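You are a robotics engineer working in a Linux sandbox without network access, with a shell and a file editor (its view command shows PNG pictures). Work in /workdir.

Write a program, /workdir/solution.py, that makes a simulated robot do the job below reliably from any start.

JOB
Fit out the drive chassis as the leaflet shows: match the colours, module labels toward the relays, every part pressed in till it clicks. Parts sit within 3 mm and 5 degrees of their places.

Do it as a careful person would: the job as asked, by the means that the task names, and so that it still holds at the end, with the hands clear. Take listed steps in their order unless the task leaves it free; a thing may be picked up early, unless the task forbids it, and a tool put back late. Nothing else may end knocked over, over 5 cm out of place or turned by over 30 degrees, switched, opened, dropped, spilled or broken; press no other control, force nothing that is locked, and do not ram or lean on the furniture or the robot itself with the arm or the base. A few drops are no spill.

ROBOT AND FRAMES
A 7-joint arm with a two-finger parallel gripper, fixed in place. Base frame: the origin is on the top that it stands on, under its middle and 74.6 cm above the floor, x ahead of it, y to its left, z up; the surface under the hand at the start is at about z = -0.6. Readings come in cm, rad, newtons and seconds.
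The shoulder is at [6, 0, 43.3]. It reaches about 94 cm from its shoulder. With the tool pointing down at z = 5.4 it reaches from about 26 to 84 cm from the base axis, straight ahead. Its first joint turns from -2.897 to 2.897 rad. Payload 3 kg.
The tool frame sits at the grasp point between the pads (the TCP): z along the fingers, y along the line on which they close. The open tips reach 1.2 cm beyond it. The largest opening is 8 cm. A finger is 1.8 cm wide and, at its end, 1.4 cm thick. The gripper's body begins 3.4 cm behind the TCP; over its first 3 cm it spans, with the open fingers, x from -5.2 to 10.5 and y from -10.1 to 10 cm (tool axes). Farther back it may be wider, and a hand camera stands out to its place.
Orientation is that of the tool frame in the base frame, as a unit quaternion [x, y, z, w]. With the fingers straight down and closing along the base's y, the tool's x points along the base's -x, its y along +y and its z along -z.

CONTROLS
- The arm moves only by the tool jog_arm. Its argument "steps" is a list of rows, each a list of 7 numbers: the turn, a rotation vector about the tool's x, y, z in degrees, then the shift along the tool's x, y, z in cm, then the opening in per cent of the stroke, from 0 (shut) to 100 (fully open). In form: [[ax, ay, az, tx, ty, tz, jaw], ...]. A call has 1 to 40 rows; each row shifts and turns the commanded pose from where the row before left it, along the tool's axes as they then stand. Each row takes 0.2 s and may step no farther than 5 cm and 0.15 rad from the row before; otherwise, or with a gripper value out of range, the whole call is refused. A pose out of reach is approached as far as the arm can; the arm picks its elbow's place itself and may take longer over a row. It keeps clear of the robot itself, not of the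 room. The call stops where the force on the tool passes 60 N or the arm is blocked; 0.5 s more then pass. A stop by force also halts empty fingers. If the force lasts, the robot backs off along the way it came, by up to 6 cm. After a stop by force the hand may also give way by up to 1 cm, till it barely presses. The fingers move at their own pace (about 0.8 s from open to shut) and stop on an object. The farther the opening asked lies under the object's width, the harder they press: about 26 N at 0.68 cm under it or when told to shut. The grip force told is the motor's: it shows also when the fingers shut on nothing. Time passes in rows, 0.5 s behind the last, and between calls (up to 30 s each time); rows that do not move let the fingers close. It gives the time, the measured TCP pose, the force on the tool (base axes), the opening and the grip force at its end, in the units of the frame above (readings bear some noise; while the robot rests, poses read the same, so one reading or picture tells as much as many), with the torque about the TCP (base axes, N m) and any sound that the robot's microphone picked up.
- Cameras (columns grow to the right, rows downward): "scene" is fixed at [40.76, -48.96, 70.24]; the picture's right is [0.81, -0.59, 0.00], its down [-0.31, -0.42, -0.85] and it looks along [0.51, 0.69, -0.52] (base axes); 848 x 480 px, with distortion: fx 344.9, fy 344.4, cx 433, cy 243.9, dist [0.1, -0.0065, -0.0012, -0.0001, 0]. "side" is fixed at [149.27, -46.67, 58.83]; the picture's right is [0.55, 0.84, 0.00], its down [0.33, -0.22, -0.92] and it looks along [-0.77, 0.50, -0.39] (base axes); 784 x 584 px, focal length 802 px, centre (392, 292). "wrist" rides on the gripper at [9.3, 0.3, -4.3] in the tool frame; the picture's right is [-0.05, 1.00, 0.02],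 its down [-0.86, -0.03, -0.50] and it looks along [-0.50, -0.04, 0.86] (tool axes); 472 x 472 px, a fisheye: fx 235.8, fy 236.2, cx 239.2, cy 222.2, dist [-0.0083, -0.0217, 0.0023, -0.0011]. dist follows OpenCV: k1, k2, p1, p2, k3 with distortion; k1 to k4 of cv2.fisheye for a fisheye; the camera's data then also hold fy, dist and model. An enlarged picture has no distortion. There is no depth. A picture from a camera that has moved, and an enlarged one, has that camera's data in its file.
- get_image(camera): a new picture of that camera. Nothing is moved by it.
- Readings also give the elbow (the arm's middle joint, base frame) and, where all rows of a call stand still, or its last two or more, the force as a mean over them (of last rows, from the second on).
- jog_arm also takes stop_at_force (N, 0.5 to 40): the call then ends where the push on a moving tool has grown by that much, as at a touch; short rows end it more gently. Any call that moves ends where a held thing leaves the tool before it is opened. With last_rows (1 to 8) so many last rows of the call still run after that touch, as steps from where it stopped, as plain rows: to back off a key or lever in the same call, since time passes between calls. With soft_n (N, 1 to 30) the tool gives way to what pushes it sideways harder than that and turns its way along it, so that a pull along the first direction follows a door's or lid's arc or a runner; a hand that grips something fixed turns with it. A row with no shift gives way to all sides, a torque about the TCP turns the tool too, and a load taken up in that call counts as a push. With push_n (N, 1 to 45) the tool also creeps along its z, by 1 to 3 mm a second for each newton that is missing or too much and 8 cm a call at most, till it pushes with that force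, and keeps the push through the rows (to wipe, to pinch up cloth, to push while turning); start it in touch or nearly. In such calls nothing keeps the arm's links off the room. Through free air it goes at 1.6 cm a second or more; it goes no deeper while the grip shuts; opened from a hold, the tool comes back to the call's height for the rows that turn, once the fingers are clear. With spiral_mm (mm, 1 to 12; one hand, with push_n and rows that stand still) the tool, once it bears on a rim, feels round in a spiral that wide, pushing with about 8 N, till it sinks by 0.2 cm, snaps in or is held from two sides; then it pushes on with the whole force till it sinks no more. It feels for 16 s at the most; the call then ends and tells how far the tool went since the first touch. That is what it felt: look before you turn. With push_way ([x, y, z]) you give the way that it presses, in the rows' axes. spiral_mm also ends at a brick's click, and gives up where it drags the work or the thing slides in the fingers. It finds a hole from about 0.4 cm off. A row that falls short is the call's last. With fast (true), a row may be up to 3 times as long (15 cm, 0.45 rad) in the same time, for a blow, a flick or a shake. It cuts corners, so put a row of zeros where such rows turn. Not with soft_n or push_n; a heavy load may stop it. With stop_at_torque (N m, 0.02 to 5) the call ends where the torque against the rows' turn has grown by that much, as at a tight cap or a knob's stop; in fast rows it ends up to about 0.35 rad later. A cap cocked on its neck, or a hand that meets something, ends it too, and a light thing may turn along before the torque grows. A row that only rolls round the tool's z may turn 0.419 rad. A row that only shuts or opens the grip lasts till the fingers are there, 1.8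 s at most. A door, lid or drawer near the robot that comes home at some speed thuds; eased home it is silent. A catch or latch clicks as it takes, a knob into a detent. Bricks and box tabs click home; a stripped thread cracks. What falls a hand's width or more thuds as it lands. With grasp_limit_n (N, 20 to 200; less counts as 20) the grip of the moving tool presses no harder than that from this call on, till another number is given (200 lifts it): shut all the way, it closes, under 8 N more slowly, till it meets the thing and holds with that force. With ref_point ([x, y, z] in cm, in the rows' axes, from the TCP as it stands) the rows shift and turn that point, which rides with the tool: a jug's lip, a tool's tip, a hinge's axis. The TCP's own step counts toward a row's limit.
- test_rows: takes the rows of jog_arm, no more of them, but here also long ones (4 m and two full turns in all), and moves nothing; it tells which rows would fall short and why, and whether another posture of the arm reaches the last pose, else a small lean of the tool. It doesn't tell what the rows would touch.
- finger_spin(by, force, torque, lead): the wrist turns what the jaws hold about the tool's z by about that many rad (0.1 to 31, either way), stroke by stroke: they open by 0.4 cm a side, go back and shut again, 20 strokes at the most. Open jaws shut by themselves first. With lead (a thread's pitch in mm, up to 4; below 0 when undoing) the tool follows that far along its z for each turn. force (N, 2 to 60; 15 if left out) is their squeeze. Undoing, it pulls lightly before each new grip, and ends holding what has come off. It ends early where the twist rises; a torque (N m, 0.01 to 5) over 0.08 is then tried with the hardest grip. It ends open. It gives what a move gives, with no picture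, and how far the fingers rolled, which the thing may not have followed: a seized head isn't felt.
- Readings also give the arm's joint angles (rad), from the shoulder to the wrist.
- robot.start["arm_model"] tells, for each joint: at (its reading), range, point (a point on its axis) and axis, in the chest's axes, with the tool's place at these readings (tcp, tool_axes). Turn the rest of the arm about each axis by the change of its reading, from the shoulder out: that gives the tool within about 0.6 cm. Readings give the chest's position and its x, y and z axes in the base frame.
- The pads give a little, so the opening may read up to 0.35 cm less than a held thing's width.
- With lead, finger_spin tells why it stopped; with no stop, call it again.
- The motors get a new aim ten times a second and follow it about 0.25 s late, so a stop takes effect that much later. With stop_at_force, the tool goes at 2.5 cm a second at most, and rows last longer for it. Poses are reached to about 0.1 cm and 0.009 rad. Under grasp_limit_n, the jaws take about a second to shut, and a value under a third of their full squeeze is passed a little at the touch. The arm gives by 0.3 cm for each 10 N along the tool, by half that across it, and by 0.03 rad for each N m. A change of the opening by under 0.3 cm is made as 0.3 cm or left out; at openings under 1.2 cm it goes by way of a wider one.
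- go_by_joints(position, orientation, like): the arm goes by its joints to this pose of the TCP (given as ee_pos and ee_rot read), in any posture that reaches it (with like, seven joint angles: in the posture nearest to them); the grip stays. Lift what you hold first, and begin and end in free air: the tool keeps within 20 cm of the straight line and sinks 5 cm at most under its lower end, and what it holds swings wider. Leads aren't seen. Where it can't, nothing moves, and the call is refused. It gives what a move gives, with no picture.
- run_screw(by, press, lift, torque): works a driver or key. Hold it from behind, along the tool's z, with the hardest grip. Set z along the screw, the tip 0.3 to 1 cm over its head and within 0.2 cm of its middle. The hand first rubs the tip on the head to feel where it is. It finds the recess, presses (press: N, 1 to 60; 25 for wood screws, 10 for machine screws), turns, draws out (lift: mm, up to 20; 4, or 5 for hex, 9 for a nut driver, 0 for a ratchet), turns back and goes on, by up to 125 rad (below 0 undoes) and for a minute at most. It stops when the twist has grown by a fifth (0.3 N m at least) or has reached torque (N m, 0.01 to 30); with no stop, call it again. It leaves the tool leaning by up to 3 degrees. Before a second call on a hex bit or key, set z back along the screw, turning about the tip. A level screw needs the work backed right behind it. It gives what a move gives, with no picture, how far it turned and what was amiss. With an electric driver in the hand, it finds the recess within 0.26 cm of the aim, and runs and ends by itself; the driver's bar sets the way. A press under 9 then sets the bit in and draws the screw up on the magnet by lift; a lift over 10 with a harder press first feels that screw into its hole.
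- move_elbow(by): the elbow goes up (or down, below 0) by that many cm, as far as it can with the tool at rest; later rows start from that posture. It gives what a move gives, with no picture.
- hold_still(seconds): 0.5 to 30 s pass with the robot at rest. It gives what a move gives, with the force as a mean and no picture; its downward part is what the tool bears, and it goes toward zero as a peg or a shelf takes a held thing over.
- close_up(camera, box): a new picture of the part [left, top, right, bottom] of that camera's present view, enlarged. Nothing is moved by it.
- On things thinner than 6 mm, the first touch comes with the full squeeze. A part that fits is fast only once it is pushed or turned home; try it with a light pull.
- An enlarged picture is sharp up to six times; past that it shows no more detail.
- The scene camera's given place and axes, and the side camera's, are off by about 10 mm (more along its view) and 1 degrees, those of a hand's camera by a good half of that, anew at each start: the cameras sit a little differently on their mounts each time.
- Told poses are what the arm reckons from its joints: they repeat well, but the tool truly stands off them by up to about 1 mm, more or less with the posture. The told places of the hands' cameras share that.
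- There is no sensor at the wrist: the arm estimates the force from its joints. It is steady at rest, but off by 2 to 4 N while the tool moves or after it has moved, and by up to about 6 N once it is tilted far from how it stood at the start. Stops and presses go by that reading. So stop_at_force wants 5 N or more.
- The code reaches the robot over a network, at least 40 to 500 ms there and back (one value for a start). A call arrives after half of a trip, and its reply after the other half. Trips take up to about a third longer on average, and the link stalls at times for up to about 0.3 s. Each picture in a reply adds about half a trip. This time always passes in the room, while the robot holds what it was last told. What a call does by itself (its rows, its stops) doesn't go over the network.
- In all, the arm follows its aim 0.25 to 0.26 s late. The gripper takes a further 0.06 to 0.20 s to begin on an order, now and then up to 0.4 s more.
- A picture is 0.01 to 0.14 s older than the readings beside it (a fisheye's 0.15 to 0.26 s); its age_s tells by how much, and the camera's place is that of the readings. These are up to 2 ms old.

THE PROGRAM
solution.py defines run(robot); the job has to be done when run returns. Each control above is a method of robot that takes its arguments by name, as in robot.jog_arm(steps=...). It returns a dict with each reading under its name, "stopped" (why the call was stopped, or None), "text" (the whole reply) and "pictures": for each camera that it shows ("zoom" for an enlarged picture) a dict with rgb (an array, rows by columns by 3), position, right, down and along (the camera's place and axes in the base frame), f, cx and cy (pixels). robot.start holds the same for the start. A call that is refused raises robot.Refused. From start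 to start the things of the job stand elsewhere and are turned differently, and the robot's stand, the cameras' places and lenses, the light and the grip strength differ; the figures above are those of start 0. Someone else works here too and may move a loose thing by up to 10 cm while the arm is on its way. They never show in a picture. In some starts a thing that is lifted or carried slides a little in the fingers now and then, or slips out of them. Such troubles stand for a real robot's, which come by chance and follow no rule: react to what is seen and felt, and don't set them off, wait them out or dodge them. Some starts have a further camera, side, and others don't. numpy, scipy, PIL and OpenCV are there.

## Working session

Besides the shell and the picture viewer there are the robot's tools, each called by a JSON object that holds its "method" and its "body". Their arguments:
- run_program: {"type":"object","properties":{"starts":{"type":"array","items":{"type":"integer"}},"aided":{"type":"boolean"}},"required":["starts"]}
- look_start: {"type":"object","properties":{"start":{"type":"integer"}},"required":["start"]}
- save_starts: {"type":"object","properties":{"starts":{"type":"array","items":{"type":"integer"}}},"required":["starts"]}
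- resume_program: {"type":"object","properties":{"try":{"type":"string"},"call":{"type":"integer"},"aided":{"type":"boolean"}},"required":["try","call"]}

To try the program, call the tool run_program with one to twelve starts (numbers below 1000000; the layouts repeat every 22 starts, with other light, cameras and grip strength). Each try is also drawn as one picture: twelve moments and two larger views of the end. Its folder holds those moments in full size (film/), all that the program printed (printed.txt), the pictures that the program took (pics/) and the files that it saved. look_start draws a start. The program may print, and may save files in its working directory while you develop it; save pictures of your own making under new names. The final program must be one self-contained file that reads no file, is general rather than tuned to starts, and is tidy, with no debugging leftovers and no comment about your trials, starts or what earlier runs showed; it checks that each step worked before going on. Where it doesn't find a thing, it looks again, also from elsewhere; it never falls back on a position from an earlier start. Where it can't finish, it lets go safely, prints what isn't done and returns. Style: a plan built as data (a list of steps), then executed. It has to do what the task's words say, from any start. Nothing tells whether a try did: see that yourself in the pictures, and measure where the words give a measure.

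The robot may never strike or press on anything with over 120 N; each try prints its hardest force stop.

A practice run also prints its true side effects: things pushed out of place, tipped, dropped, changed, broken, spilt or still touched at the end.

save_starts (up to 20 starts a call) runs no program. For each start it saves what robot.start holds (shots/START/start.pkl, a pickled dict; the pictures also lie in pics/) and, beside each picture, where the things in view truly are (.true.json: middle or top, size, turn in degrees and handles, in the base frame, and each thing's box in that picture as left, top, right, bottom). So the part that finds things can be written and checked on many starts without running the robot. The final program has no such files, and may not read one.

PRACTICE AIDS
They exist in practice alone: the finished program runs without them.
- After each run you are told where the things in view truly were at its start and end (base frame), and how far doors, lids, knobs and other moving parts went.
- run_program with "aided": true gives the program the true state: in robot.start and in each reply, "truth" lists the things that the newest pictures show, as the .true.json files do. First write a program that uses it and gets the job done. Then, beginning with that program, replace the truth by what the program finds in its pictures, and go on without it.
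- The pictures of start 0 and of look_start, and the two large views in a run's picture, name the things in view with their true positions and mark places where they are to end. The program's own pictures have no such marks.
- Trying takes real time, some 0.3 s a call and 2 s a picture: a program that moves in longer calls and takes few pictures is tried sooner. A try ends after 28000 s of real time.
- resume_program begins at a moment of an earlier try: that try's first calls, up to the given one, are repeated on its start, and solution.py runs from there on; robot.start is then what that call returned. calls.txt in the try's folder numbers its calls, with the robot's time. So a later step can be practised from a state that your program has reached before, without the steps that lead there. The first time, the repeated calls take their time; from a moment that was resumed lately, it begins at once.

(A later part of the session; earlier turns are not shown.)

```bash
cd /workdir/dev && cat src/80_planning.py src/85_handling.py src/90_job.py
```

```text
# ---------------------------------------------------------------- choosing grips and places

PAD = np.array(list(itertools.product(np.linspace(-0.8, 0.8, 9), [0], np.linspace(-0.5, 1.1, 9))))
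PAD_MIDDLE, PAD_AREA = 0.3, 3.24
EXTRA_MOVE, AWKWARD, NO_GRIP = 3.0, 4.0, 16.0
OVERTRAVEL = 0.25
EASY_REACH = 55
TAKING, LEAVING = {1.6: 0, 1.0: 0.4, 0.6: 1.5}, {1.2: 0, 0.7: 0.2, 0.35: 1.0}


@dataclass
class Grips:
    """Ways to hold a part: tool poses in its frame, its width there, the opening to come with, the area held, costs."""
    tools: np.ndarray
    widths: np.ndarray
    openings: np.ndarray
    areas: np.ndarray
    costs: np.ndarray

    def __getitem__(self, chosen):
        return Grips(*(column[chosen] for column in vars(self).values()))

    def charged(self, extra):
        """These grips at a further cost, without those for which it is infinite."""
        return replace(self, costs=self.costs + extra)[np.isfinite(extra)]


def groups_of(rows):
    """The first of each kind of equal rows, and each row's kind."""
    _, first, kinds = np.unique(np.round(rows).astype(int), axis=0, return_index=True, return_inverse=True)
    return first, kinds


def grips_across(shape, axis):
    """Tool poses that close along this axis of the part, from all round it; its width there; the areas held."""
    solids = shape.solids
    high, low = solids.reach(axis).max(), -solids.reach(-axis).max()
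    across = np.arange(-6, 7) * 0.16 * (shape.high[0] + 0.5)
    along = np.arange(-3, 4) * 0.46 * np.sqrt(shape.high[2])
    spots = ([0], along[2:5], along[1:]) if axis[0] else (across, [0], along[1:]) if axis[1] else (across, along[3:5], [0])
    first = with_up(axis, [0])[0, 0]
    axes = np.concatenate([turn(np.outer(np.arange(0, 360, 7.5) * DEG, axis))
                           @ np.column_stack([np.cross(way, first), way, first]) for way in (axis, -axis)])
    middles = np.array(list(itertools.product(*spots)))[:, None] + (high + low) / 2 * axis
    tools = pose(axes, middles - PAD_MIDDLE * axes[:, :, 2]).reshape(-1, 4, 4)
    tools = tools[room_for(hand_boxes(high - low)[6:], tools, solids).min(1) > 0.3]

    pads = (PAD @ tools[:, :3, :3].transpose(0, 2, 1) + tools[:, None, :3, 3]).reshape(-1, 3)
    areas = PAD_AREA
    for way in (axis, -axis):
        faces = [solids[i] for i in np.flatnonzero(solids.reach(way) > solids.reach(way).max() - 0.17)]
        touched = [face.distances(pads + np.outer((face.poses[0, :3, 3] - pads) @ axis, axis))[0] < 0 for face in faces]
        areas = np.minimum(areas, PAD_AREA * np.any(touched, 0).reshape(len(tools), -1).mean(1))
    return tools[areas > 0.2], high - low, areas[areas > 0.2]


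@cache
def grips_for(shape, kind):
    """Grips on a part's opposite faces. Those from top to foot hold poorly and are a last resort."""
    sets = [grips_across(shape, axis) for axis in (X, Y, Z)]
    if kind == "battery":
        tools, width, areas = sets[0]
        middle = np.abs(tools[:, 1, 3] + PAD_MIDDLE * tools[:, 1, 2]) < 0.1
        sets[:2] = [(spin @ tools[middle], width, 2 * areas[middle]) for spin in pose(with_up(Z, range(0, 180, 15)))]
    tools, widths, areas = zip(*sets)
    tools, widths, areas = np.concatenate(tools), np.repeat(widths, [len(a) for a in areas]), np.concatenate(areas)
    lever = np.linalg.norm(tools[:, :3, 3] + PAD_MIDDLE * tools[:, :3, 2], axis=1)
    return Grips(tools, widths, widths + 1.0, areas, 1.2 / areas + 0.2 * lever + AWKWARD * np.abs(tools[:, 2, 1]))


def tightness(tools, openings, obstacles, boxes=slice(None)):
    """A cost for how close the hand comes to the obstacles, infinite where it would touch them."""
    costs, fingers = np.zeros(len(tools)), (np.arange(len(hand_boxes(0).poses)) < 6)[boxes]
    for opening in np.unique(openings):
        chosen = openings == opening
        spare = room_for(hand_boxes(opening)[boxes], tools[chosen], obstacles, 1.6) - np.where(fingers, 0.08, 0.2)
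        costs[chosen] = np.where(spare < 0, np.inf, 2 * np.exp(-spare.clip(0) / np.where(fingers, 0.12, 0.35))).max(1)
    return costs


def best_openings(tools, widths, margins, obstacles):
    """How far to open the fingers at each of these poses, and what their tightness costs."""
    openings, costs = widths + 0.0, np.full(len(tools), np.inf)
    for margin, extra in margins.items():
        chosen = np.flatnonzero(costs > extra)
        tried = np.minimum(widths[chosen] + margin, Arm.STROKE)
        cost = tightness(tools[chosen], tried, obstacles) + extra
        better = cost <= costs[chosen]
        openings[chosen[better]], costs[chosen[better]] = tried[better], cost[better]
    return openings, costs


@dataclass
class Goal:
    """Poses that a part may be put in, and what it costs to finish from each. A holder has a hole for it."""
    poses: np.ndarray
    costs: np.ndarray
    floor: float
    holder: Thing = None


@dataclass
class Move:
    cost: float
    grip: Grips
    T: np.ndarray
    holder: Thing


class Planner:
    """Plans the next move of a part: into its seat, else to stand it up, else to lay it where it can be stood up."""

    def __init__(self, bench, part, shunned=(), without=()):
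        self.bench, self.part, self.shunned = bench, part, shunned
        overhang = [bench.leaflet.boxes()[0].moved(pose(at=-depth * Z)) for depth in (4, 8, 12)]
        self.things, self.table = sum(overhang, bench.things(part, *without)), slab(bench.table)
        self.grips = grips_for(part.shape, part.kind)

    def effort(self, tools):
        """The arm's cost for each of these tool poses, infinite where it can't come down to them."""
        return self.bench.arm.model.postures(tools, self.things + self.table, lift=10)[1]

    def strain(self, tools):
        """The effort for many poses, which similar ones share; more near poses that have failed."""
        if not len(tools):
            return np.zeros(0)
        stretch = np.maximum(np.linalg.norm(tools[:, :3, 3] - self.bench.arm.model.shoulder, axis=1) - 82, 0) ** 2 / 5
        first, kinds = groups_of(np.c_[20 * tools[:, :3, 1], 20 * tools[:, :3, 2], stretch])
        costs = self.effort(tools[first])[kinds]
        for T in self.shunned:
            costs += 4 * np.exp(8 * (dot(tools[:, :3, :3], T[:3, :3]).sum(1) - 3) - np.linalg.norm(tools[:, :3, 3] - T[:3, 3], axis=1) / 5)
        return costs

    def face_up(self, direction):
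        """The part's direction that points up when it rests on the face most nearly opposite to this one."""
        face = max((X, -X, Y, -Y, Z, -Z), key=direction.dot)
        return unit(face + abs(face[0]) * SLOPE_WHEN_LYING.get(self.part.kind, 0) * Z)

    def picks(self, more=Boxes()):
        """The grips with which the part can be taken from where it is, even with more things about."""
        T, grips = self.part.T, self.grips
        grips = grips[grips.tools[:, :3, 2] @ T[2, :3] < -0.45]
        grips = grips.charged(tightness(T @ grips.tools, grips.openings, self.table))
        openings, costs = best_openings(T @ grips.tools, grips.widths, TAKING, self.things + more)
        grips = replace(grips, openings=openings).charged(costs)
        tools = T @ grips.tools
        grips = grips.charged(self.strain(tools) + 1 + tools[:, 2, 2])
        return grips[grips.costs < NO_GRIP]

    def price(self, grips, goal):
        """The cost of each grip at each pose of the goal. Only the likelier grips are worked out."""
        prices = np.full((len(grips.costs), len(goal.poses)), np.inf)
        tools = goal.poses[0] @ grips.tools
        likely = np.flatnonzero(tools[:, 2, 2] < -0.45)
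        tools, openings = tools[likely], grips.widths[likely] + 0.9
        floor = slab(goal.floor)
        overhanging = 1 + tightness(tools, openings, floor, slice(8)) + tightness(tools, openings, self.table)
        guess = grips.costs[likely] + np.minimum(tightness(tools, openings, floor), overhanging)
        kinds = groups_of(np.c_[20 * tools[:, :3, 1], 20 * tools[:, :3, 2]])[1]
        for kind in np.unique(kinds):
            guess[kinds == kind] += 0.3 * guess[kinds == kind].argsort().argsort()
        likely = likely[guess.argsort()[:min(400 // len(goal.poses), np.isfinite(guess).sum())]]

        tools = (goal.poses @ grips.tools[likely, None]).reshape(-1, 4, 4)
        costs = best_openings(tools, np.repeat(grips.widths[likely], len(goal.poses)), LEAVING, self.things + self.table)[1]
        costs[np.isfinite(costs)] += self.strain(tools[np.isfinite(costs)])
        prices[likely] = costs.reshape(-1, len(goal.poses)) + grips.costs[likely, None] + goal.costs
        return prices

    def free_spots(self, count):
        """Roomy points on the mat and on the trays' tops, well within reach, and their costs."""
        bench, radius = self.bench, np.linalg.norm(self.part.shape.high[1:])
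        cells = MAP_CELLS[::3, ::3][bench.from_edge[::3, ::3] > 10]
        points = np.c_[cells, np.full(len(cells), bench.table)]
        room = sum((thing.boxes() for thing in bench.trays), Boxes()).distances(points + Z).min(0) - radius
        for tray in bench.trays:
            local = apply(inverse(tray.T), points)[:, :2] / bench.scale
            slots = np.array(TRAY_SLOTS[tray.kind])
            from_slots = (np.abs(local[:, None] - slots[:, :2]) - slots[:, 2:] / 2).max(2).min(1)
            on_top = (np.abs(local) < np.array([10, 13]) - radius).all(1) & (from_slots > min(radius, 3))
            points[on_top, 2], room[on_top] = bench.table + tray.shape.high[2], np.inf
        others = bench.things(self.part, *bench.trays)
        room = np.minimum(room, others.distances(points + Z).min(0) - radius)
        tall = (others + bench.planned()).distances(points + 8 * Z).min(0)
        overhead = (ROBOT_STAND + bench.leaflet.boxes()).distances(points + 12 * Z).min(0)
        costs = (((np.linalg.norm(cells - bench.arm.model.shoulder[:2], axis=1) - EASY_REACH) / 13) ** 2
                 + 3 * np.exp(-tall / 7) + 4 * np.exp(-overhead / 12) + 4 * np.exp(-room / 2)
                 + 0.012 * np.linalg.norm(points - self.part.T[:3, 3], axis=1)
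                 + 0.012 * np.linalg.norm(points - bench.chassis.T[:3, 3], axis=1) + np.where(room > 2.5, 0, np.inf))
        for _ in range(count):
            best = costs.argmin()
            if np.isfinite(costs[best]):
                yield points[best], costs[best]
                costs[np.linalg.norm(points - points[best], axis=1) < 9] = np.inf

    def rests(self, up):
        """Goals on free flat spots, with this direction of the part pointing up."""
        height, turns = self.part.shape.solids.reach(-up).max(), with_up(up, range(0, 360, 30))
        return [Goal(pose(turns, point + height * Z), np.full(len(turns), cost), point[2])
                for point, cost in self.free_spots(3)]

    def stands(self):
        """Goals in which the part stands. A fuse's blade is too thin for that without a slot."""
        if self.part.kind != "fuse":
            return self.rests(Z)
        bench, goals = self.bench, []
        tray, others = bench.trays[1], bench.things(self.part, *bench.fixtures)
        for x, y, width, _ in NARROW_SLOTS:
            poses = self.part.poses_in(tray.T, (x, y, TRAY_TOP + FUSE_SHOULDER))
            cost = 0.5 / width + 3 * np.exp(-bench.planned().distances(poses[:1, :3, 3]).min() / 7)
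            if others.distances(poses[:1, :3, 3]).min() > 1.6:
                goals.append(Goal(poses, np.full(2, cost), bench.table + tray.shape.high[2], tray))
        return goals

    def leading_to(self, goals, next_goals, grips):
        """The goals, charged with the cost of going on from them to the next goals by these grips."""
        if not goals or not next_goals:
            return []
        grips = grips[grips.tools[:, :3, 2] @ goals[0].poses[0, 2, :3] < -0.45]
        grips = grips[np.isfinite(tightness(goals[0].poses[0] @ grips.tools, grips.openings, slab(goals[0].floor)))]
        onward = np.min([self.price(grips, goal).min(1) for goal in next_goals], 0)
        grips = grips.charged(onward - grips.costs + EXTRA_MOVE)
        return [replace(goal, costs=self.price(grips, goal).min(0, initial=np.inf)) for goal in goals]

    def for_seating(self, grips):
        """The grips that can push the part home: from above, best on its broad sides and over its foot."""
        foot = (0, MODULE_FOOT_Y * (self.part.kind == "module"))
        lean, aside = 1 + grips.tools[:, 2, 2], np.linalg.norm(grips.tools[:, :2, 3] - foot, axis=1)
        endwise = np.abs(grips.tools[:, 1, 1]) * (self.part.kind != "battery")
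        return grips.charged(np.where(lean < 0.16, 20 * lean + aside + 2.5 * endwise + 2 / grips.areas - 2 / PAD_AREA, np.inf))

    def stages(self, grips, seating):
        """Yields the grips and goals for one move, each stage a move farther from the seat than the last."""
        part, seat, firm = self.part, self.part.seats(), self.grips[self.grips.costs < AWKWARD]
        rim = seat[0, 2, 3] + part.shape.low[2] + FOOT_LENGTH[part.kind] * self.bench.scale
        seat = [Goal(shifted(seat, -OVERTRAVEL * Z), np.zeros(len(seat)), rim, part.holder)]
        if seating:
            yield self.for_seating(grips), seat
        stands = self.leading_to(self.stands(), seat, self.for_seating(firm))
        yield grips, stands
        up = part.T[2, :3]
        yield grips, [goal for side in (X, -X) if side @ up > -0.5
                      for goal in self.leading_to(self.rests(self.face_up(side)), stands, firm)]
        yield grips, [replace(goal, costs=goal.costs + 10 * EXTRA_MOVE) for goal in self.rests(self.face_up(up))]

    def best_move(self, grips, goal):
        """The cheapest move to the goal with one of these grips."""
        part, prices = self.part, self.price(grips, goal)
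        grip, place = np.unravel_index(prices.argsort(axis=None)[:40], prices.shape)
        efforts = self.effort(part.T @ grips.tools[grip]) + self.effort(goal.poses[place] @ grips.tools[grip])
        costs = np.where(np.isfinite(efforts), prices[grip, place], np.inf)
        T = shifted(goal.poses[place[costs.argmin()]], OVERTRAVEL * Z * (goal.holder is part.holder))
        return Move(costs.min(), grips[grip[costs.argmin()]], T, goal.holder)

    def choose(self, grips, seating=True):
        """The best move with one of these grips, or None."""
        moves, best = [], None
        for usable, goals in self.stages(grips, seating) if len(grips.costs) else ():
            moves += [self.best_move(usable, goal) for goal in goals if len(usable.costs)]
            best = min((move for move in moves if move.cost < np.inf), key=lambda move: move.cost, default=None)
            if best and best.cost < min((goal.costs.min() for goal in goals), default=0) + grips.costs.min() + 2 * EXTRA_MOVE:
                break
        return best

    def refuge(self, grip):
        """The nearest pose at which the hand, turned as it is, sets the held part on a free spot; or None."""
        tool, middle = self.part.T @ grip.tools, self.part.T[:3, 3]
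        part_depth = self.part.boxes().reach(-Z).max() + middle[2]
< truncated lines 269-457 >
... * Z), 0.5, stop_at_force=12)
        goal = shifted(goal, self.sight(views))
        self.arm.glide(shifted(goal, height * Z), 0.3)
        return goal

    def hold(self, T):
        """Notes that the part is in the hand, at this pose."""
        self.part.T = T
        self.grip = replace(self.grip, tools=inverse(T) @ self.arm.tool)
        self.arm.load = self.part.shape.solids.moved(inverse(self.grip.tools))

    def take(self, grip):
        arm, part, goal = self.arm, self.part, self.part.T @ grip.tools
        arm.grip(grip.openings)
        goal = self.approach(goal, part.boxes().reach(Z).max() + self.riders[:6].moved(goal).reach(-Z).max() + 0.2)
        arm.jog(goal, 0.25, stop_at_force=8)
        if gap(arm.tool, goal)[0] > 0.35:
            raise Setback("the fingers met something")
        arm.grip(0)
        if not -0.5 < arm.width - grip.widths < 0.15:
            arm.grip(grip.openings)
            raise Setback("the grip didn't take")
        self.grip, self.taken_at, self.fresh_grip, self.pressed = grip, goal, True, False
        T = nudged(part.T, np.r_[np.cross(part.T[:3, :3] @ grip.tools[:3, 1], arm.tool[:3, 1]), 0 * Z])
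        self.hold(shifted(T, -arm.tool[:3, 1] * (inverse(arm.tool) @ T @ grip.tools)[1, 3]))
        self.rise()
        self.draw_in()

    def measure(self):
        """Looks at how the part sits in the fingers. It counts as having slid only if that fits clearly better."""
        arm, bench, part = self.arm, self.bench, self.part
        if not arm.holding:
            raise Setback("it slipped out")
        expected = arm.tool @ inverse(self.grip.tools)
        views = [arm.close_view(expected[:3, 3], self.radius)]
        T, score = max((bench.fit_part(part, expected, views, REACHES[first:], hinged(0 * Z, PAD_FIRMNESS))
                        for first in (4, 3)), key=lambda fit: fit[1])
        if score < 0.86:
            slid = bench.track(part, expected, views, hinged(arm.tool[:3, 1], PAD_FIRMNESS))
            if slid[1] > score + 0.1:
                T, score = slid
        if score < 0.55:
            raise Setback("it can't be made out in the fingers")
        self.hold(T)

    def aim_for(self, move, views):
        """Looks at the part in the fingers and at the move's holder. Gives the tool's pose and opening at the end."""
        arm, holder = self.arm, move.holder
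        self.measure()
        if holder:
            views.append(arm.close_view(move.T[:3, 3], 5 if holder.kind == "module" else 9))
            views[-1].hand += arm.load.moved(arm.tool).grown(0.15)
            move.T = self.bench.refit(holder, views, self.part) @ move.T
        goal, obstacles = move.T @ self.grip.tools, self.bench.obstacles(self.part)
        for leeway in (0, 0.25):
            openings, costs = best_openings(goal[None], self.grip.widths[None], LEAVING, obstacles.grown(-leeway))
            if np.isfinite(costs[0]):
                return goal, openings[0]
        self.fresh_grip = False
        raise Setback("it has slid too far in the fingers")

    def ease_off(self):
        self.arm.jog(pose(self.arm.aim[:3, :3], self.arm.tool[:3, 3] - 0.12 * Z), 0.4)

    def push(self, goal, hardest):
        """Pushes straight down in short steps till there is a click. Tells whether the tool got down to the goal.

        The grip stays light while the part may snap forward, so that it can give; it tightens as the goal comes near.
        """
        arm, rest = self.arm, self.arm.force
        rim = FOOT_LENGTH[self.part.kind] * self.bench.scale - 0.12
        for _ in range(30):
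            force, height = arm.force - rest, arm.tool[2, 3] - goal[2, 3]
            if arm.clicked or force[2] > (hardest if height < rim else min(hardest, 18)) or height < -1.6:
                break
            step = GIVE * force * (1, 1, 0) - (0.25 if force[2] < 12 else 0.15) * Z
            if arm.jog(shifted(arm.aim, step), grasp_limit_n=GRIP_FORCE + int(100 * np.clip(0.3 - height, 0, 1))):
                break
        if arm.clicked:
            arm.jog(shifted(arm.aim, -0.2 * Z))
        self.ease_off()
        return arm.clicked or arm.tool[2, 3] - goal[2, 3] < 0.25

    def put(self, move):
        """Sets the part down, or presses it into its hole, and lets go of it."""
        arm, part, views = self.arm, self.part, []
        seating = move.holder is part.holder
        height = 3.0 if seating and part.kind == "module" else 1.7
        self.hover(move.T @ self.grip.tools)
        goal, opening = self.aim_for(move, views)
        for across, along, yaw in OFFSETS:
            arm.glide(shifted(goal, (height + 0.7) * Z), 0.5, stop_at_force=15)
            goal, opening = self.aim_for(move, views)
            goal = nudged(goal, np.r_[yaw * DEG * Z, across * np.cross(goal[:3, 1], Z) + along * goal[:3, 1]])
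            arm.glide(shifted(goal, height * Z), 0.2)
            goal = shifted(goal, (arm.aim[:3, 3] - arm.tool[:3, 3]) * (0.5, 0.5, 0))
            arm.glide(shifted(goal, (height - 0.3) * Z), 0.2)
            arm.clicked = False
            left = self.touch_down(goal, 0.6)
            if not seating and abs(left) < 0.35 or move.holder and self.push(goal, HARDEST_PUSH if seating else 6):
                return self.let_go(opening)
        raise Setback("it didn't come down where it should")

    def let_go(self, opening):
        self.part.T = self.arm.tool @ inverse(self.grip.tools)
        self.grip, self.arm.load = None, Boxes()
        self.arm.grip(opening)

    def touch(self, tool):
        """Brings the shut fingertips down on the part, at about this pose. Gives the pose at which they bear on it."""
        self.arm.grip(0)
        if self.touch_down(self.approach(tool, 1.5), 0.7) < -0.5:
            raise Setback("it isn't under the fingers")
        return pose(self.arm.aim[:3, :3], self.arm.tool[:3, 3])

    def drag(self, tool, way):
        """Slides the part along this way under the fingertips, for as long as they bear on it."""
        arm, part, first = self.arm, self.part, self.touch(tool)
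        origin, depth = part.T[:3, 3], 0.7 if part.kind == "module" else 0.3
        self.former_places += [origin, origin + way]
        for step in np.linspace(0, way, int(np.linalg.norm(way)) + 2):
            sunk = first[2, 3] - arm.tool[2, 3]
            aim = shifted(first, step - (sunk + depth) * Z)
            if sunk > 0.8 * part.shape.high[0] or arm.jog(aim, 0.4, stop_at_force=9 + 30 * depth):
                break
        part.T = shifted(part.T, 0.9 * (arm.tool - first)[:3, 3])
        self.rise()
        self.bench.find(part, origin)

    def press(self):
        """Presses the part, which stands in the mouth of its seat, home with the fingertips."""
        tools, costs = Planner(self.bench, self.part, self.shunned).touches()
        if np.isfinite(costs).any():
            first = self.touch(tools[costs.argmin()])
            self.arm.clicked = False
            self.push(shifted(first, -0.4 * Z), HARDEST_PUSH)
            self.rise()
        self.pressed = True
        self.check_seated()

    def check_seated(self):
        """Looks whether the part stays in its seat: from where the hand is, and in doubt from other places."""
        part, bench, clicked = self.part, self.bench, self.arm.clicked
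        T, score = bench.track(part, part.T, [self.arm.close_view(part.T[:3, 3], self.radius)], LEVEL)
        if not (clicked and score > 0.6 and part.at_seat(T) and part.at_seat(part.T)):
            bench.look_over_chassis()
            bench.find(part)
        part.seated = (clicked or self.pressed) and part.at_seat(part.T)

    def carry_out(self, move):
        if not self.grip:
            self.take(move.grip)
        self.put(move)
        self.part.T = move.T
        self.rise()
        if move.holder is self.part.holder:
            self.check_seated()

    def advance(self, seating):
        """Makes the part's next move. Tells whether there was one."""
        part = self.part
        if part.T is None:
            self.bench.find(part)
        if seating and not self.grip and not self.pressed and part.at_seat(part.T, proud=0.6):
            self.press()
            return True
        planner = Planner(self.bench, part, self.shunned)
        grips = self.grip[None] if self.grip else planner.picks()
        awkwardness = 0 if self.grip else grips.costs.min(initial=NO_GRIP)
        if drag := awkwardness > AWKWARD and planner.drag(awkwardness, self.former_places):
            self.drag(*drag)
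        elif move := planner.choose(grips, seating):
            self.carry_out(move)
        elif self.grip:
            raise Setback("there is nowhere to put it")
        return bool(drag or move)

    def work_loose(self):
        """Drags the part to a new place, even one where it can't be taken yet. Tells whether there was one."""
        if drag := Planner(self.bench, self.part, self.shunned).drag(np.inf, self.former_places):
            self.drag(*drag)
        return bool(drag)

    def set_aside(self):
        """Sets the part down close by, else where it was taken or, failing that, where the hand is."""
        arm = self.arm
        self.part.T = arm.tool @ inverse(self.grip.tools)
        refuge = Planner(self.bench, self.part, self.shunned).refuge(self.grip)
        goal = self.taken_at if refuge is None else refuge
        try:
            self.hover(goal)
            arm.jog(shifted(goal, 3 * Z), 0.5, stop_at_force=10)
        finally:
            arm.settle()
            if arm.holding:
                arm.jog(shifted(arm.aim, (goal - arm.aim)[2, 3] * Z), 0.2, stop_at_force=7)
            self.let_go(self.grip.openings)
        self.rise()

    def recover(self):
        """After a setback: takes the hand up, and goes on with the same grip once or else finds the part again."""
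        arm, bench, part = self.arm, self.bench, self.part
        arm.settle()
        if self.grip and not arm.holding:
            self.let_go(0)
            part.T = shifted(part.T, (1 - bench.obstacles(part).first_hit(part.T[:3, 3], -Z[None]).clip(0, 40)) * Z)
        elif self.heading_for is not None:
            self.shunned.append(self.heading_for)
        self.heading_for = None
        if gap(self.above(arm.aim), arm.aim)[0] > 0.1:
            self.rise()
        if self.grip and self.fresh_grip:
            self.fresh_grip = False
            return self.measure()
        if self.grip:
            self.set_aside()
            bench.resurvey(SURVEY)
        bench.find(part)


# ---------------------------------------------------------------- the job

MODULE_COLOURS, FUSE_COLOURS = ("white", "orange", "yellow", "teal"), ("red", "blue")
MOST_MOVES, MOST_SETBACKS = 24, 10
TROUBLES = (Setback, ValueError, IndexError)  # the last two come of measurements that are empty or degenerate


def kit(chassis, module_colours, fuse_colours):
    """The parts in the leaflet's order."""
    modules = [Thing(f"{colour} module", "module", colour, chassis, (x, MODULE_Y, 4.8))
               for colour, x in zip(module_colours, MODULE_X)]
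    return (modules
            + [Thing(f"{module.colour} plug", "plug", module.colour, module, PLUG_ON_MODULE) for module in modules]
            + [Thing(f"relay K{i}", "relay", "grey", chassis, (x, FRONT_Y, 3.78)) for i, x in enumerate(RELAY_X, 1)]
            + [Thing(f"{colour} fuse", "fuse", colour, chassis, (x, FRONT_Y, 3.28)) for colour, x in zip(fuse_colours, FUSE_X)]
            + [Thing("battery", "battery", "purple", chassis, (BATTERY_X, FRONT_Y, 3.25))])


def work_on(bench, part, done, seating=False, may_clear=True):
    """Moves the part on till done() holds, recovering from setbacks as long as there is hope."""
    handler, setbacks, upset = Handler(bench, part), 0, False
    for move in itertools.count():
        try:
            if upset:
                handler.recover()
                upset = False
            if not handler.grip and (done() or setbacks > MOST_SETBACKS or move > MOST_MOVES):
                return
            if not (handler.advance(seating) or may_clear and move_neighbour(bench, part) or handler.work_loose()):
                raise Setback("there is no way to take it")
        except TROUBLES as why:
            print(f"{part.name}: {why}")
            setbacks, upset = setbacks + (4 if part.T is None else 1), True
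            if setbacks > MOST_SETBACKS + 3:
                return


def move_neighbour(bench, part):
    """Moves aside a loose part that keeps the hand from this one. Tells whether there was one."""
    if blocker := Planner(bench, part).blocker():
        first = blocker.T
        work_on(bench, blocker, lambda: blocker.T is None or gap(blocker.T, first)[0] > 6, may_clear=False)
        return blocker.T is None or gap(blocker.T, first)[0] > 1
    return False


def clear_away(bench, part):
    work_on(bench, part, lambda: part.T is None or not Planner(bench, part).in_the_way())


def fit(bench, part):
    if part.holder.seated:
        work_on(bench, part, lambda: part.seated, seating=True)


def review(bench):
    """Looks over the chassis, and closely at any part that doesn't show in its seat."""
    views = bench.look_over_chassis()
    for part in bench.parts:
        if part.seated:
            T, score = bench.fit_part(part, part.T, views, REACHES[2:5])
            if not (score > 0.6 and part.at_seat(T)):
                part.seated = bench.inspect(part, part.T[:3, 3]) and part.at_seat(part.T)


def withdraw(bench):
    """Opens the hand and takes it well above the work."""
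    arm = bench.arm
    arm.jog(shifted(arm.aim, 6 * Z))
    arm.grip(Arm.STROKE)
    if not any(bench.go_to_station(*station) for station in SURVEY):
        raise Setback("the hand couldn't be taken away")


def perform(step, *arguments):
    """Carries out a step of the plan, a second time if need be. Tells whether it went through."""
    for _ in range(2):
        try:
            step(*arguments)
            return True
        except TROUBLES as why:
            print(f"{step.__name__}: {why}")
    return False


def plan_for(parts):
    """The job's steps. Parts that are in already are passed over in the second round of fitting."""
    clearing = [(clear_away, part) for part in parts[1:]]
    fitting = [(fit, part) for part in parts]
    return [(Bench.find_parts,), *clearing, *fitting, (review,), *fitting, (withdraw,)]


def run(robot):
    bench = Bench(Arm(robot))
    if not perform(Bench.find_fixtures, bench):
        print("Not done: no part is fitted.")
        return
    bench.parts = kit(bench.chassis, bench.read_labels(MODULE_LABELS, MODULE_COLOURS),
                      bench.read_labels(FUSE_LABELS, FUSE_COLOURS))
    for step, *arguments in plan_for(bench.parts):
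        perform(step, bench, *arguments)
    missing = [part.name for part in bench.parts if not part.seated]
    print("Not done: " + ", ".join(missing) if missing else "All parts are in.")
```

```bash
cd /workdir/dev && sed -n 262,371p src/80_planning.py; sed -n 1,90p src/85_handling.py
```

```text
                break
        return best

    def refuge(self, grip):
        """The nearest pose at which the hand, turned as it is, sets the held part on a free spot; or None."""
        tool, middle = self.part.T @ grip.tools, self.part.T[:3, 3]
        part_depth = self.part.boxes().reach(-Z).max() + middle[2]
        hand_depth = hand_boxes(grip.openings).moved(tool).reach(-Z).max() + middle[2] + 0.3
        for point, _ in sorted(self.free_spots(5), key=lambda spot: np.linalg.norm(spot[0] - middle)):
            goal = shifted(tool[None], point - middle + max(part_depth, hand_depth) * Z)
            if hand_depth < part_depth + 2 and tightness(goal, grip.openings[None], self.things) + self.effort(goal) < np.inf:
                return goal[0]
        return None

    def touches(self):
        """Tool poses that put the shut fingertips on top of the part, and their costs."""
        boxes, middle = self.part.boxes(), self.part.T[:3, 3]
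        tools, costs, top = [], [], boxes.reach(Z).max() - middle[2]
        for aside in [0 * X] + [0.45 * self.part.shape.high[1] * heading(angle * DEG) for angle in range(0, 360, 60)]:
            depth = boxes.first_hit(middle + aside + 9 * Z, -Z[None])[0]
            for pitch in (0, -20, 20, -40, -55) if depth < 10 else ():
                axes = with_up(-Z, range(0, 360, 15)) @ turn(Y * pitch * DEG)
                lowest = np.c_[-0.9 * np.sign(axes[:, 2, 0].round(3)), np.zeros(len(axes)), np.full(len(axes), 1.2)]
                tools += list(pose(axes, middle + aside + (9 - depth) * Z - dot(axes, lowest[:, None])))
                costs += [abs(pitch) / 25 + 1.5 * aside.any() + 3 * (top - 9 + depth)] * len(axes)
        tools = np.reshape(tools, (-1, 4, 4))
        costs = costs + tightness(tools, np.zeros(len(tools)), self.things + self.table)
        return tools[np.isfinite(costs)], costs[np.isfinite(costs)] + self.strain(tools[np.isfinite(costs)])

    def floors(self, points):
        """The height of what is under each of these points, seen from far above."""
        eye = self.part.T[:3, 3] + 2000 * Z
        return eye[2] + (self.things + self.table).first_hit(eye, points - eye) * (points - eye)[:, 2]

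    def rests_on(self, thing):
        return room_for(self.part.shape.solids, shifted(self.part.T, -0.6 * Z), thing.boxes()).min() < -0.1

    def slides(self):
        """Straight ways along which the part can slide, also up onto a tray that it is propped on.

        Gives them, the part's flat poses at their ends, and the room round it there: none where it can't lie flat.
        """
        bench, part, up = self.bench, self.part, self.face_up(self.part.T[2, :3])
        solids, normal = part.shape.solids, part.T[:3, :3] @ up
        flat = nudged(part.T, np.r_[np.cross(normal, Z), (solids.reach(-up).max() - part.T[2, 3]) * Z])
        ways = np.array([np.outer(np.arange(0, 13, 0.5), heading(angle * DEG)) for angle in range(0, 360, 10)])

        def free_from(T):
            room = room_for(solids, shifted(T, ways + 0.3 * Z), self.things).min(2)
            return np.minimum.accumulate(room, 1) > min(0.2, room[0, 0] - 0.06)

        free = free_from(part.T)
        if abs(up[0]) > 0.9 and normal[2] < 0.98 and any(self.rests_on(tray) for tray in bench.trays):
            uphill = unit(ways) @ unit(normal * (1, 1, 0)) < -0.75
            free |= uphill & free_from(shifted(flat, (bench.table + TRAY_TOP * bench.scale) * Z))
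        ways = ways[:, 3::3][free[:, 3::3]]
        floors = np.array([self.floors(part.T[:3, 3] + ways + 0.6 * part.shape.high[1] * side) for side in (X, Y, -X, -Y)])
        ends = shifted(flat, ways + np.outer(floors.max(0), Z))
        return ways, ends, room_for(solids, shifted(ends, 0.3 * Z), self.things).min(1) * (np.ptp(floors, axis=0) < 0.3)

    def awkwardness(self, ends, room):
        """Roughly how hard the part is to take at each of these flat poses."""
        part, places = self.part, ends[:, :3, 3]
        grips = self.grips[(self.grips.costs < AWKWARD) & (self.grips.tools[:, :3, 2] @ self.face_up(part.T[2, :3]) < -0.85)]
        grips = grips[np.argsort(grips.costs)]
        grips = grips[groups_of(np.c_[2 * grips.tools[:, :3, 1], 3 * grips.tools[:, :3, 2]])[0]]
        tools = (shifted(ends, Z)[:, None] @ grips.tools).reshape(-1, 4, 4)
        taking = tightness(tools, np.tile(np.minimum(grips.widths + 2.4, 9), len(ends)), self.things.grown(0.4))
        taking = taking.reshape(len(ends), len(grips.costs)).min(1, initial=NO_GRIP)
        reach, before = (np.abs(np.linalg.norm((at - self.bench.arm.model.shoulder)[..., :2], axis=-1) - EASY_REACH)
                         for at in (places, part.T[:3, 3]))
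        reach[reach > max(24, before - 3)] = np.inf
        return (np.where((room > 0.1) & (reach < 24), taking, NO_GRIP) + 2 * np.exp(-room.clip(0) / 1.5)
                + 3 * np.exp(-self.things.distances(places + 7 * Z).min(0) / 8) + 0.5 * np.maximum(reach - 21, 0))

    def drag(self, worst, former_places=()):
        """The best pose and way for dragging the part under the fingertips, or None if that costs more than worst."""
        (tools, costs), (ways, ends, room), best = self.touches(), self.slides(), None
        tools, costs = tools[np.isfinite(costs)], costs[np.isfinite(costs)]
        at_ends = self.awkwardness(ends, room) + 0.12 * np.linalg.norm(ways, axis=1)
        for place in former_places:
            at_ends += 0.5 + 6 * np.exp(-np.linalg.norm(ends[:, :2, 3] - place[:2], axis=1) / 2)
        for i in at_ends.argsort()[:40]:
            if at_ends[i] + 0.5 * costs.min(initial=np.inf) < worst:
                steps = np.linspace(0, ways[i], int(np.linalg.norm(ways[i])) + 2)[1:]
                total = costs + np.max([tightness(shifted(tools, step), 0 * costs, self.things) for step in steps], 0)
                total[np.isfinite(total)] += self.strain(shifted(tools[np.isfinite(total)], ways[i]))
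                if at_ends[i] + 0.5 * total.min() < worst:
                    worst, best = at_ends[i] + 0.5 * total.min(), (tools[total.argmin()], ways[i])
        return best

    def blocker(self):
        """The nearest loose part without which this one could be taken, at once or after a drag; or None."""
        def distance(other):
            return gap(other.T, self.part.T)[0]

        loose = sorted((other for other in self.bench.parts if other is not self.part and other.T is not None
                        and not other.seated and distance(other) < 16), key=distance)
        for gone in [[other] for other in loose] + [loose] * (len(loose) > 1):
            freed = Planner(self.bench, self.part, without=gone)
            if len(freed.picks().costs) or freed.drag(NO_GRIP):
                return gone[0]
        return None

    def in_the_way(self):
        """Whether the part touches the chassis, or would be hard to take once the modules stand beside it."""
        part, planned = self.part, self.bench.planned()
        return self.rests_on(self.bench.chassis) or (room_for(part.shape.solids, part.T, planned, 10.0).min() < 10
                                                     and self.picks(planned).costs.min(initial=np.inf) > AWKWARD)

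# ---------------------------------------------------------------- taking, putting and pressing

CRUISE = 8.5
GIVE = 0.02
HARDEST_PUSH = 48
PAD_FIRMNESS = 50
OFFSETS = [(0, 0, 0), (0, 0, 0), (0.16, 0, 0), (-0.16, 0, 0), (0, 0.16, 0), (0, -0.16, 0), (0, 0, 3), (0, 0, -3)]


class Handler:
    """Carries out the moves of one part, and checks each of them by sight and by touch."""

    def __init__(self, bench, part):
        self.bench, self.arm, self.part = bench, bench.arm, part
        self.radius = np.linalg.norm(part.shape.high) + 1.2
        self.grip = None
        self.fresh_grip = False
        self.taken_at = None
        self.heading_for = None
        self.pressed = False
        self.shunned = []
        self.former_places = []

    @property
    def riders(self):
        return hand_boxes(max(self.arm.width, self.arm.opening)) + self.arm.load

    def above(self, tool):
        """The pose over this one at which the hand and its load are clear of the work."""
        bench, tools = self.bench, shifted(tool, np.outer(np.arange(0, 16, 0.5), Z))
        work = bench.things(self.part, bench.leaflet)[len(ROBOT_STAND.poses):] + slab(bench.table + CRUISE)
        return tools[np.argmax(room_for(self.riders, tools, work, 1.5).min(1))]

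    def hover(self, goal):
        """Goes to above the goal, in a posture from which the arm can come straight down to it."""
        arm, bench, above = self.arm, self.bench, self.above(shifted(goal, 5 * Z))
        self.heading_for = goal
        posture, cost = arm.model.postures(goal[None], bench.obstacles(self.part), arm.joints, (above - goal)[2, 3])
        posture, reached = arm.model.solve(above[None], posture[0], 3)
        obstacles = bench.things(self.part if self.grip else None) + slab(bench.table + CRUISE)
        if np.isinf(cost[0]) or not reached[0] or not arm.travel(above, obstacles, posture[0]):
            raise Setback("the arm can't get there")
        arm.settle()

    def rise(self):
        arm = self.arm
        arm.glide(shifted(arm.aim, 2 * Z), 0.4)
        arm.glide(self.above(shifted(arm.aim, 3 * Z)), 1.2)

    def draw_in(self):
        """Brings the part in from far out, where it would be lost if it fell."""
        arm, bench = self.arm, self.bench
        out = (arm.aim[:3, 3] - arm.model.shoulder) * (1, 1, 0)
        goal = shifted(arm.aim, (EASY_REACH + 7) * unit(out) - out)
        posture, reached = arm.model.solve(goal[None], arm.joints, 3)
        if np.linalg.norm(out) > EASY_REACH + 15 and reached[0]:
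            arm.travel(goal, bench.things(self.part) + slab(bench.table + CRUISE - 2), posture[0])

    def touch_down(self, goal, beyond):
        """Comes down gently to the goal and a little beyond, till it touches. Gives the height left."""
        self.arm.jog(shifted(goal, -beyond * Z), 0.12, stop_at_force=7)
        if self.grip and not self.arm.holding:
            raise Setback("it slipped out")
        return self.arm.tool[2, 3] - goal[2, 3]

    def sight(self, views):
        """Takes another picture of the part where it rests. Gives how far it is from where it was thought to be."""
        bench, part, expected = self.bench, self.part, self.part.T
        views.append(self.arm.close_view(expected[:3, 3], self.radius))
        T, score = bench.track(part, expected, views, LEVEL)
        if score < 0.55 or evidence(part.shape, T, views[-1:], bench.things(part)) < -5:
            raise Setback("it doesn't lie where it did")
        part.T = bench.right_way_round(part, T, views)
        distance, angle = gap(part.T, expected)
        upright_cell = part.kind == "battery" and part.T[2, 2] * expected[2, 2] > 0.9
        if distance > 0.6 or angle > 4 and not upright_cell:
            self.heading_for = None
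            raise Setback("it has moved")
        return part.T[:3, 3] - expected[:3, 3]

    def approach(self, goal, height):
        """Comes to this height over a pose at the part, looking twice where the part is. Gives the corrected pose."""
        views = []
        self.hover(goal)
        goal = shifted(goal, self.sight(views))
        self.arm.glide(shifted(goal, (height + 0.3) * Z), 0.5, stop_at_force=12)
        goal = shifted(goal, self.sight(views))
        self.arm.glide(shifted(goal, height * Z), 0.3)
        return goal
```

```bash
cd /workdir/dev && cat h.py; cat t21.py; cat build.py; cat ed.py; cat lg
```

```text
import pickle, time, traceback, os
np.set_printoptions(precision=2,suppress=True,linewidth=250)
class H:
    n=0; pic=0; bench=None; log=None; t0=time.time(); events=[]; truth={}
def L(*a):
    if H.log: print(f'[{H.n}]',*a,file=H.log,flush=True)
def P(T): return 'None' if T is None else f'{T[:3,3]} up{T[2,:3]}'
class Spy:
    def __init__(s,r): s.r=r; s.start=r.start; s.Refused=r.Refused; s.f=open('replies.pkl','wb'); s.keep('start',r.start)
    def keep(s,n,rep):
        t=rep.get('truth') or []
        for x in (t.get('things',[]) if isinstance(t,dict) else t):
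            key=(x['name'],tuple(x['centre']),x.get('yaw'),x.get('tilt'))
            if key not in H.truth: H.truth[key]=1; L('   truth',*key)
        rep=dict(rep); rep['pictures']={k:dict(p,rgb=cv2.imencode('.png',p['rgb'],[cv2.IMWRITE_PNG_COMPRESSION,1])[1].ravel()) for k,p in (rep.get('pictures') or {}).items()}
        pickle.dump((n,rep),s.f); s.f.flush()
    def __getattr__(s,n):
        def f(**k):
            H.n+=1
            try: rep=getattr(s.r,n)(**k)
            except s.Refused as e: L('   REFUSED',n,str(e)[:200]); pickle.dump((n,{'refused':str(e)}),s.f); raise
            s.keep(n,rep)
            if 'ee_pos' in rep:
                H.F=max(getattr(H,'F',0),rep['force'][2])
                o={a:b for a,b in k.items() if a in ('stop_at_force',)}
                txt=' '.join(l.split(';')[0].replace('the force on the tool changed by as much as was asked','touch') for l in rep['text'].split('\n') if l.split(':')[0] not in rep or l[:5] in ('heard','stopp'))
                L('   .',n[:3],len(k.get('steps',())),*o.values(),np.array(rep['ee_pos']),'F',np.round(rep['force']),'w',rep['grip_width'],round(rep['finger_force']),txt[:260])
            return rep
        return f
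def wrap(cls,name,before=None,after=None):
    f=getattr(cls,name)
    def g(self,*a,**k):
        c=before(self,*a,**k) if before else None
        r=f(self,*a,**k)
        if after: after(self,r,c,*a,**k)
        return r
    setattr(cls,name,g)
def saym(p,m):
    if m is None: return 'NONE'
    t=p.T@m.grip.tools; u=m.T@m.grip.tools; ax=abs(m.grip.tools[:3,1]); sg=lambda t:'%+d'%(np.degrees(np.arccos(min(1,-t[2,2])))*np.sign(t[2,0]))
    return f"{'xyz'[ax.argmax()]}{sg(t)}/{sg(u)} o{m.grip.openings-m.grip.widths:.1f} w{m.grip.widths:.2f}>{'seat' if m.holder is p.holder else 'slot' if m.holder else 'stand' if m.T[2,2]>.9 else 'lie'}:{m.cost:.0f} tcp{m.grip.tools[:3,3]} to{m.T[:3,3]}"
def D(A,B,R=np.eye(3)): return f'd{(A[:3,3]-B[:3,3])@R} r{np.round(turn_vector(A[:3,:3]@B[:3,:3].T)@R/DEG,1)}'
def note(self,*a): L('SETBACK',*a); H.events.append(f'{H.n}'+('s' if 'left the tool' in a[0] else 'R' if 'refused' in a[0] else ':'+str(a[0])[-16:]))
Setback.__init__=lambda self,*a:(note(self,*a),Exception.__init__(self,*a))[1]
wrap(Bench,'__init__',after=lambda s,*a:setattr(H,'bench',s))
wrap(Bench,'find_fixtures',after=lambda s,*a:L('FIXTURES',round(s.scale,3),round(s.table,2),1e3*s.arm.joint_errors[1:6],[P(t.T)[:20] for t in s.fixtures],round(time.time()-H.t0)))
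wrap(Bench,'fit_part',after=lambda s,r,*a,**k:setattr(H,'score',max(r[1],getattr(H,'score',0))))
def z(*a,**k): H.score=0
wrap(Bench,'inspect',z,lambda s,r,c,p,x:L('INSPECT',p.name,x,round(H.score,2),P(p.T)))
wrap(Planner,'choose',after=lambda s,r,*a,**k:L('PLAN',s.part.name,saym(s.part,r),round(time.time()-H.t0)))
wrap(Handler,'sight',lambda s,*a:(z(),s.part.T)[1],lambda s,r,c,*a:L('  sight',round(H.score,2),D(s.part.T,c)))
wrap(Handler,'measure',lambda s,*a:(z(),s.arm.tool@inverse(s.grip.tools))[1],lambda s,r,c,*a:L('  measure',round(H.score,2),D(s.part.T,c,s.arm.tool[:3,:3]),P(s.part.T)))
wrap(Planner,'drag',after=lambda s,r,c,w,*a:L('DRAG',s.part.name,round(w,1),r and (P(r[0]),r[1])))
wrap(Handler,'check_seated',lambda s:z(),lambda s,*a:L('  CHECK',s.part.name,s.part.seated,round(H.score,2)))
wrap(Handler,'push',lambda s,*a:setattr(H,'F',0),lambda s,r,c,g,*a:L('  push',r,s.arm.clicked,'peak',H.F,'left %.2f'%(s.arm.tool[2,3]-g[2,3])))
_fp=fit_pose
def fit_pose(*a,**k):
    r=_fp(*a,**k); H.agree=max(r[1],getattr(H,'agree',0)); H.last=(a,r); return r
wrap(Bench,'refit',lambda s,h,*a:(setattr(H,'agree',0),h.T)[1],lambda s,r,c,h,*a:L('  refit',h.name,round(H.agree,2),D(h.T,c)))
wrap(Handler,'let_go',after=lambda s,*a:L('  let go at',P(s.part.T),'in holder',(inverse(s.part.holder.T)@s.part.T)[:3,3]/s.bench.scale-s.part.place,'click',s.arm.clicked))
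wrap(Arm,'develop',after=lambda s,r,*a:setattr(r,'n',H.n))
def snap(label,thing,T,views):
    b=H.bench; things=b.fixtures+b.parts
    pickle.dump(dict(n=H.n,label=label,i=things.index(thing),T=T,Ts=[t.T for t in things],seated=[t.seated for t in things],scale=b.scale,tool=b.arm.tool,joints=b.arm.joints,width=b.arm.width,mount=b.arm.mount_error,je=b.arm.joint_errors,
        views=[dict(v.__dict__,rgb=None,hand=(v.hand.poses,v.hand.halves)) for v in views],palette=vars(b.palette),edge=None if H.edge else b.from_edge),H.snaps); H.snaps.flush(); H.edge=True
H.edge=False; H.snapped=-1
def snap_fit(s,part,T,views,*a,**k):
    if H.snapped!=H.n:
        names=[f.name for f in traceback.extract_stack()]
        H.snapped=H.n; snap(([n for n in ('sight','measure','inspect','check_seated') if n in names]+['other'])[0],part,T,views)
wrap(Bench,'fit_part',snap_fit)
wrap(Bench,'refit',lambda s,h,views,*a:snap('refit',h,h.T,views))
wrap(Planner,'__init__',lambda s,b,p,*a,**k:snap('plan',p,p.T,[]))
import builtins,sys
def print(*a,**k):
    e=sys.exc_info()[1]
    if isinstance(e,(ValueError,IndexError)) and 'file' not in k: H.events.append(f'{H.n}EXC'); builtins.print(traceback.format_exc())
    builtins.print(*a,**k)
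_run=run
def run(robot):
    H.log=open('log.txt','w'); H.snaps=open('snaps.pkl','wb')
    import contextlib
    try:
        with contextlib.redirect_stdout(H.log): _run(Spy(robot))
    except Exception: L(traceback.format_exc()); print(traceback.format_exc()[-300:])
    print(H.n,round(time.time()-H.t0),''.join('+' if p.seated else '-' for p in H.bench.parts),' '.join(H.events)[:300])
from D import *
class Light(Run):
    def __init__(s,nm): s.start=unpack(pickle.load(open(f'/workdir/runs/{nm}/replies.pkl','rb'))[1]); s.snaps=[dict(x,views=[]) for x in loadall(f'/workdir/runs/{nm}/snaps.pkl')]; s.shapes={}
if __name__=='__main__':
  for a in sys.argv[1:]:
    run,k,n=a.split(':'); r=Light(f'{run}_start{k}'); b,p,_=r.bench(r.at(int(n),'plan')); arm=b.arm; pl=Planner(b,p); g=pl.picks(); aw=g.costs.min(initial=16); d=aw>4 and pl.drag(aw); m=None if d else pl.choose(g)
    h=Handler(b,p)
    for goal in [d[0]] if d else [p.T@m.grip.tools,m.T@m.grip.tools]:
        above=h.above(shifted(goal,5*Z)); q0,c0=arm.model.postures(goal[None],b.obstacles(p),arm.joints,0)
        q,c=arm.model.postures(goal[None],b.obstacles(p),arm.joints,(above-goal)[2,3]); q2,ok=arm.model.solve(above[None],q[0],3)
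        rt=arm.route(above,q2[0],b.things()+slab(b.table+CRUISE))
        print(a,p.name,'drag' if d else '',goal[:3,3].round(),'lift',(above-goal)[2,3].round(1),c0.round(1),c.round(1),ok,rt and len(rt),q0[0].round(1),arm.joints.round(1))
import glob,sys
def source(): return ''.join(open(f).read() for f in sorted(glob.glob('/workdir/dev/src/*.py'))).rstrip()+'\n'
if __name__=='__main__':
    s=source(); open('/workdir/dev/sol.py','w').write(s)
    for extra in sys.argv[1:]: s+='\n\n'+open('/workdir/dev/'+extra).read()
    open('/workdir/solution.py','w').write(s)
class Ed:
    def __init__(s,p): import glob; s.p=glob.glob('/workdir/dev/src/'+p+'*')[0] if p[0].isdigit() else p; s.s=open(s.p).read()
    def r(s,a,b): assert s.s.count(a)==1,(s.s.count(a),a); s.s=s.s.replace(a,b); open(s.p,'w').write(s.s); return s
    def cut(s,a,b,new):
        i=s.s.index(a); j=s.s.index(b,i) if b else len(s.s); s.s=s.s[:i]+new+s.s[j:]; open(s.p,'w').write(s.s); return s
#!/bin/bash
# lg run from to [pattern-to-drop]
awk -v a=$2 -v b=$3 '{n=substr($1,2,length($1)-2)+0; if(substr($1,1,1)!="[") n=m; m=n; if(n>=a&&n<=b) print}' /workdir/runs/$1/log.txt | grep -vE "${4:-ZZZZ}" | sed 's/  */ /g' | cut -c1-${W:-170}
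```

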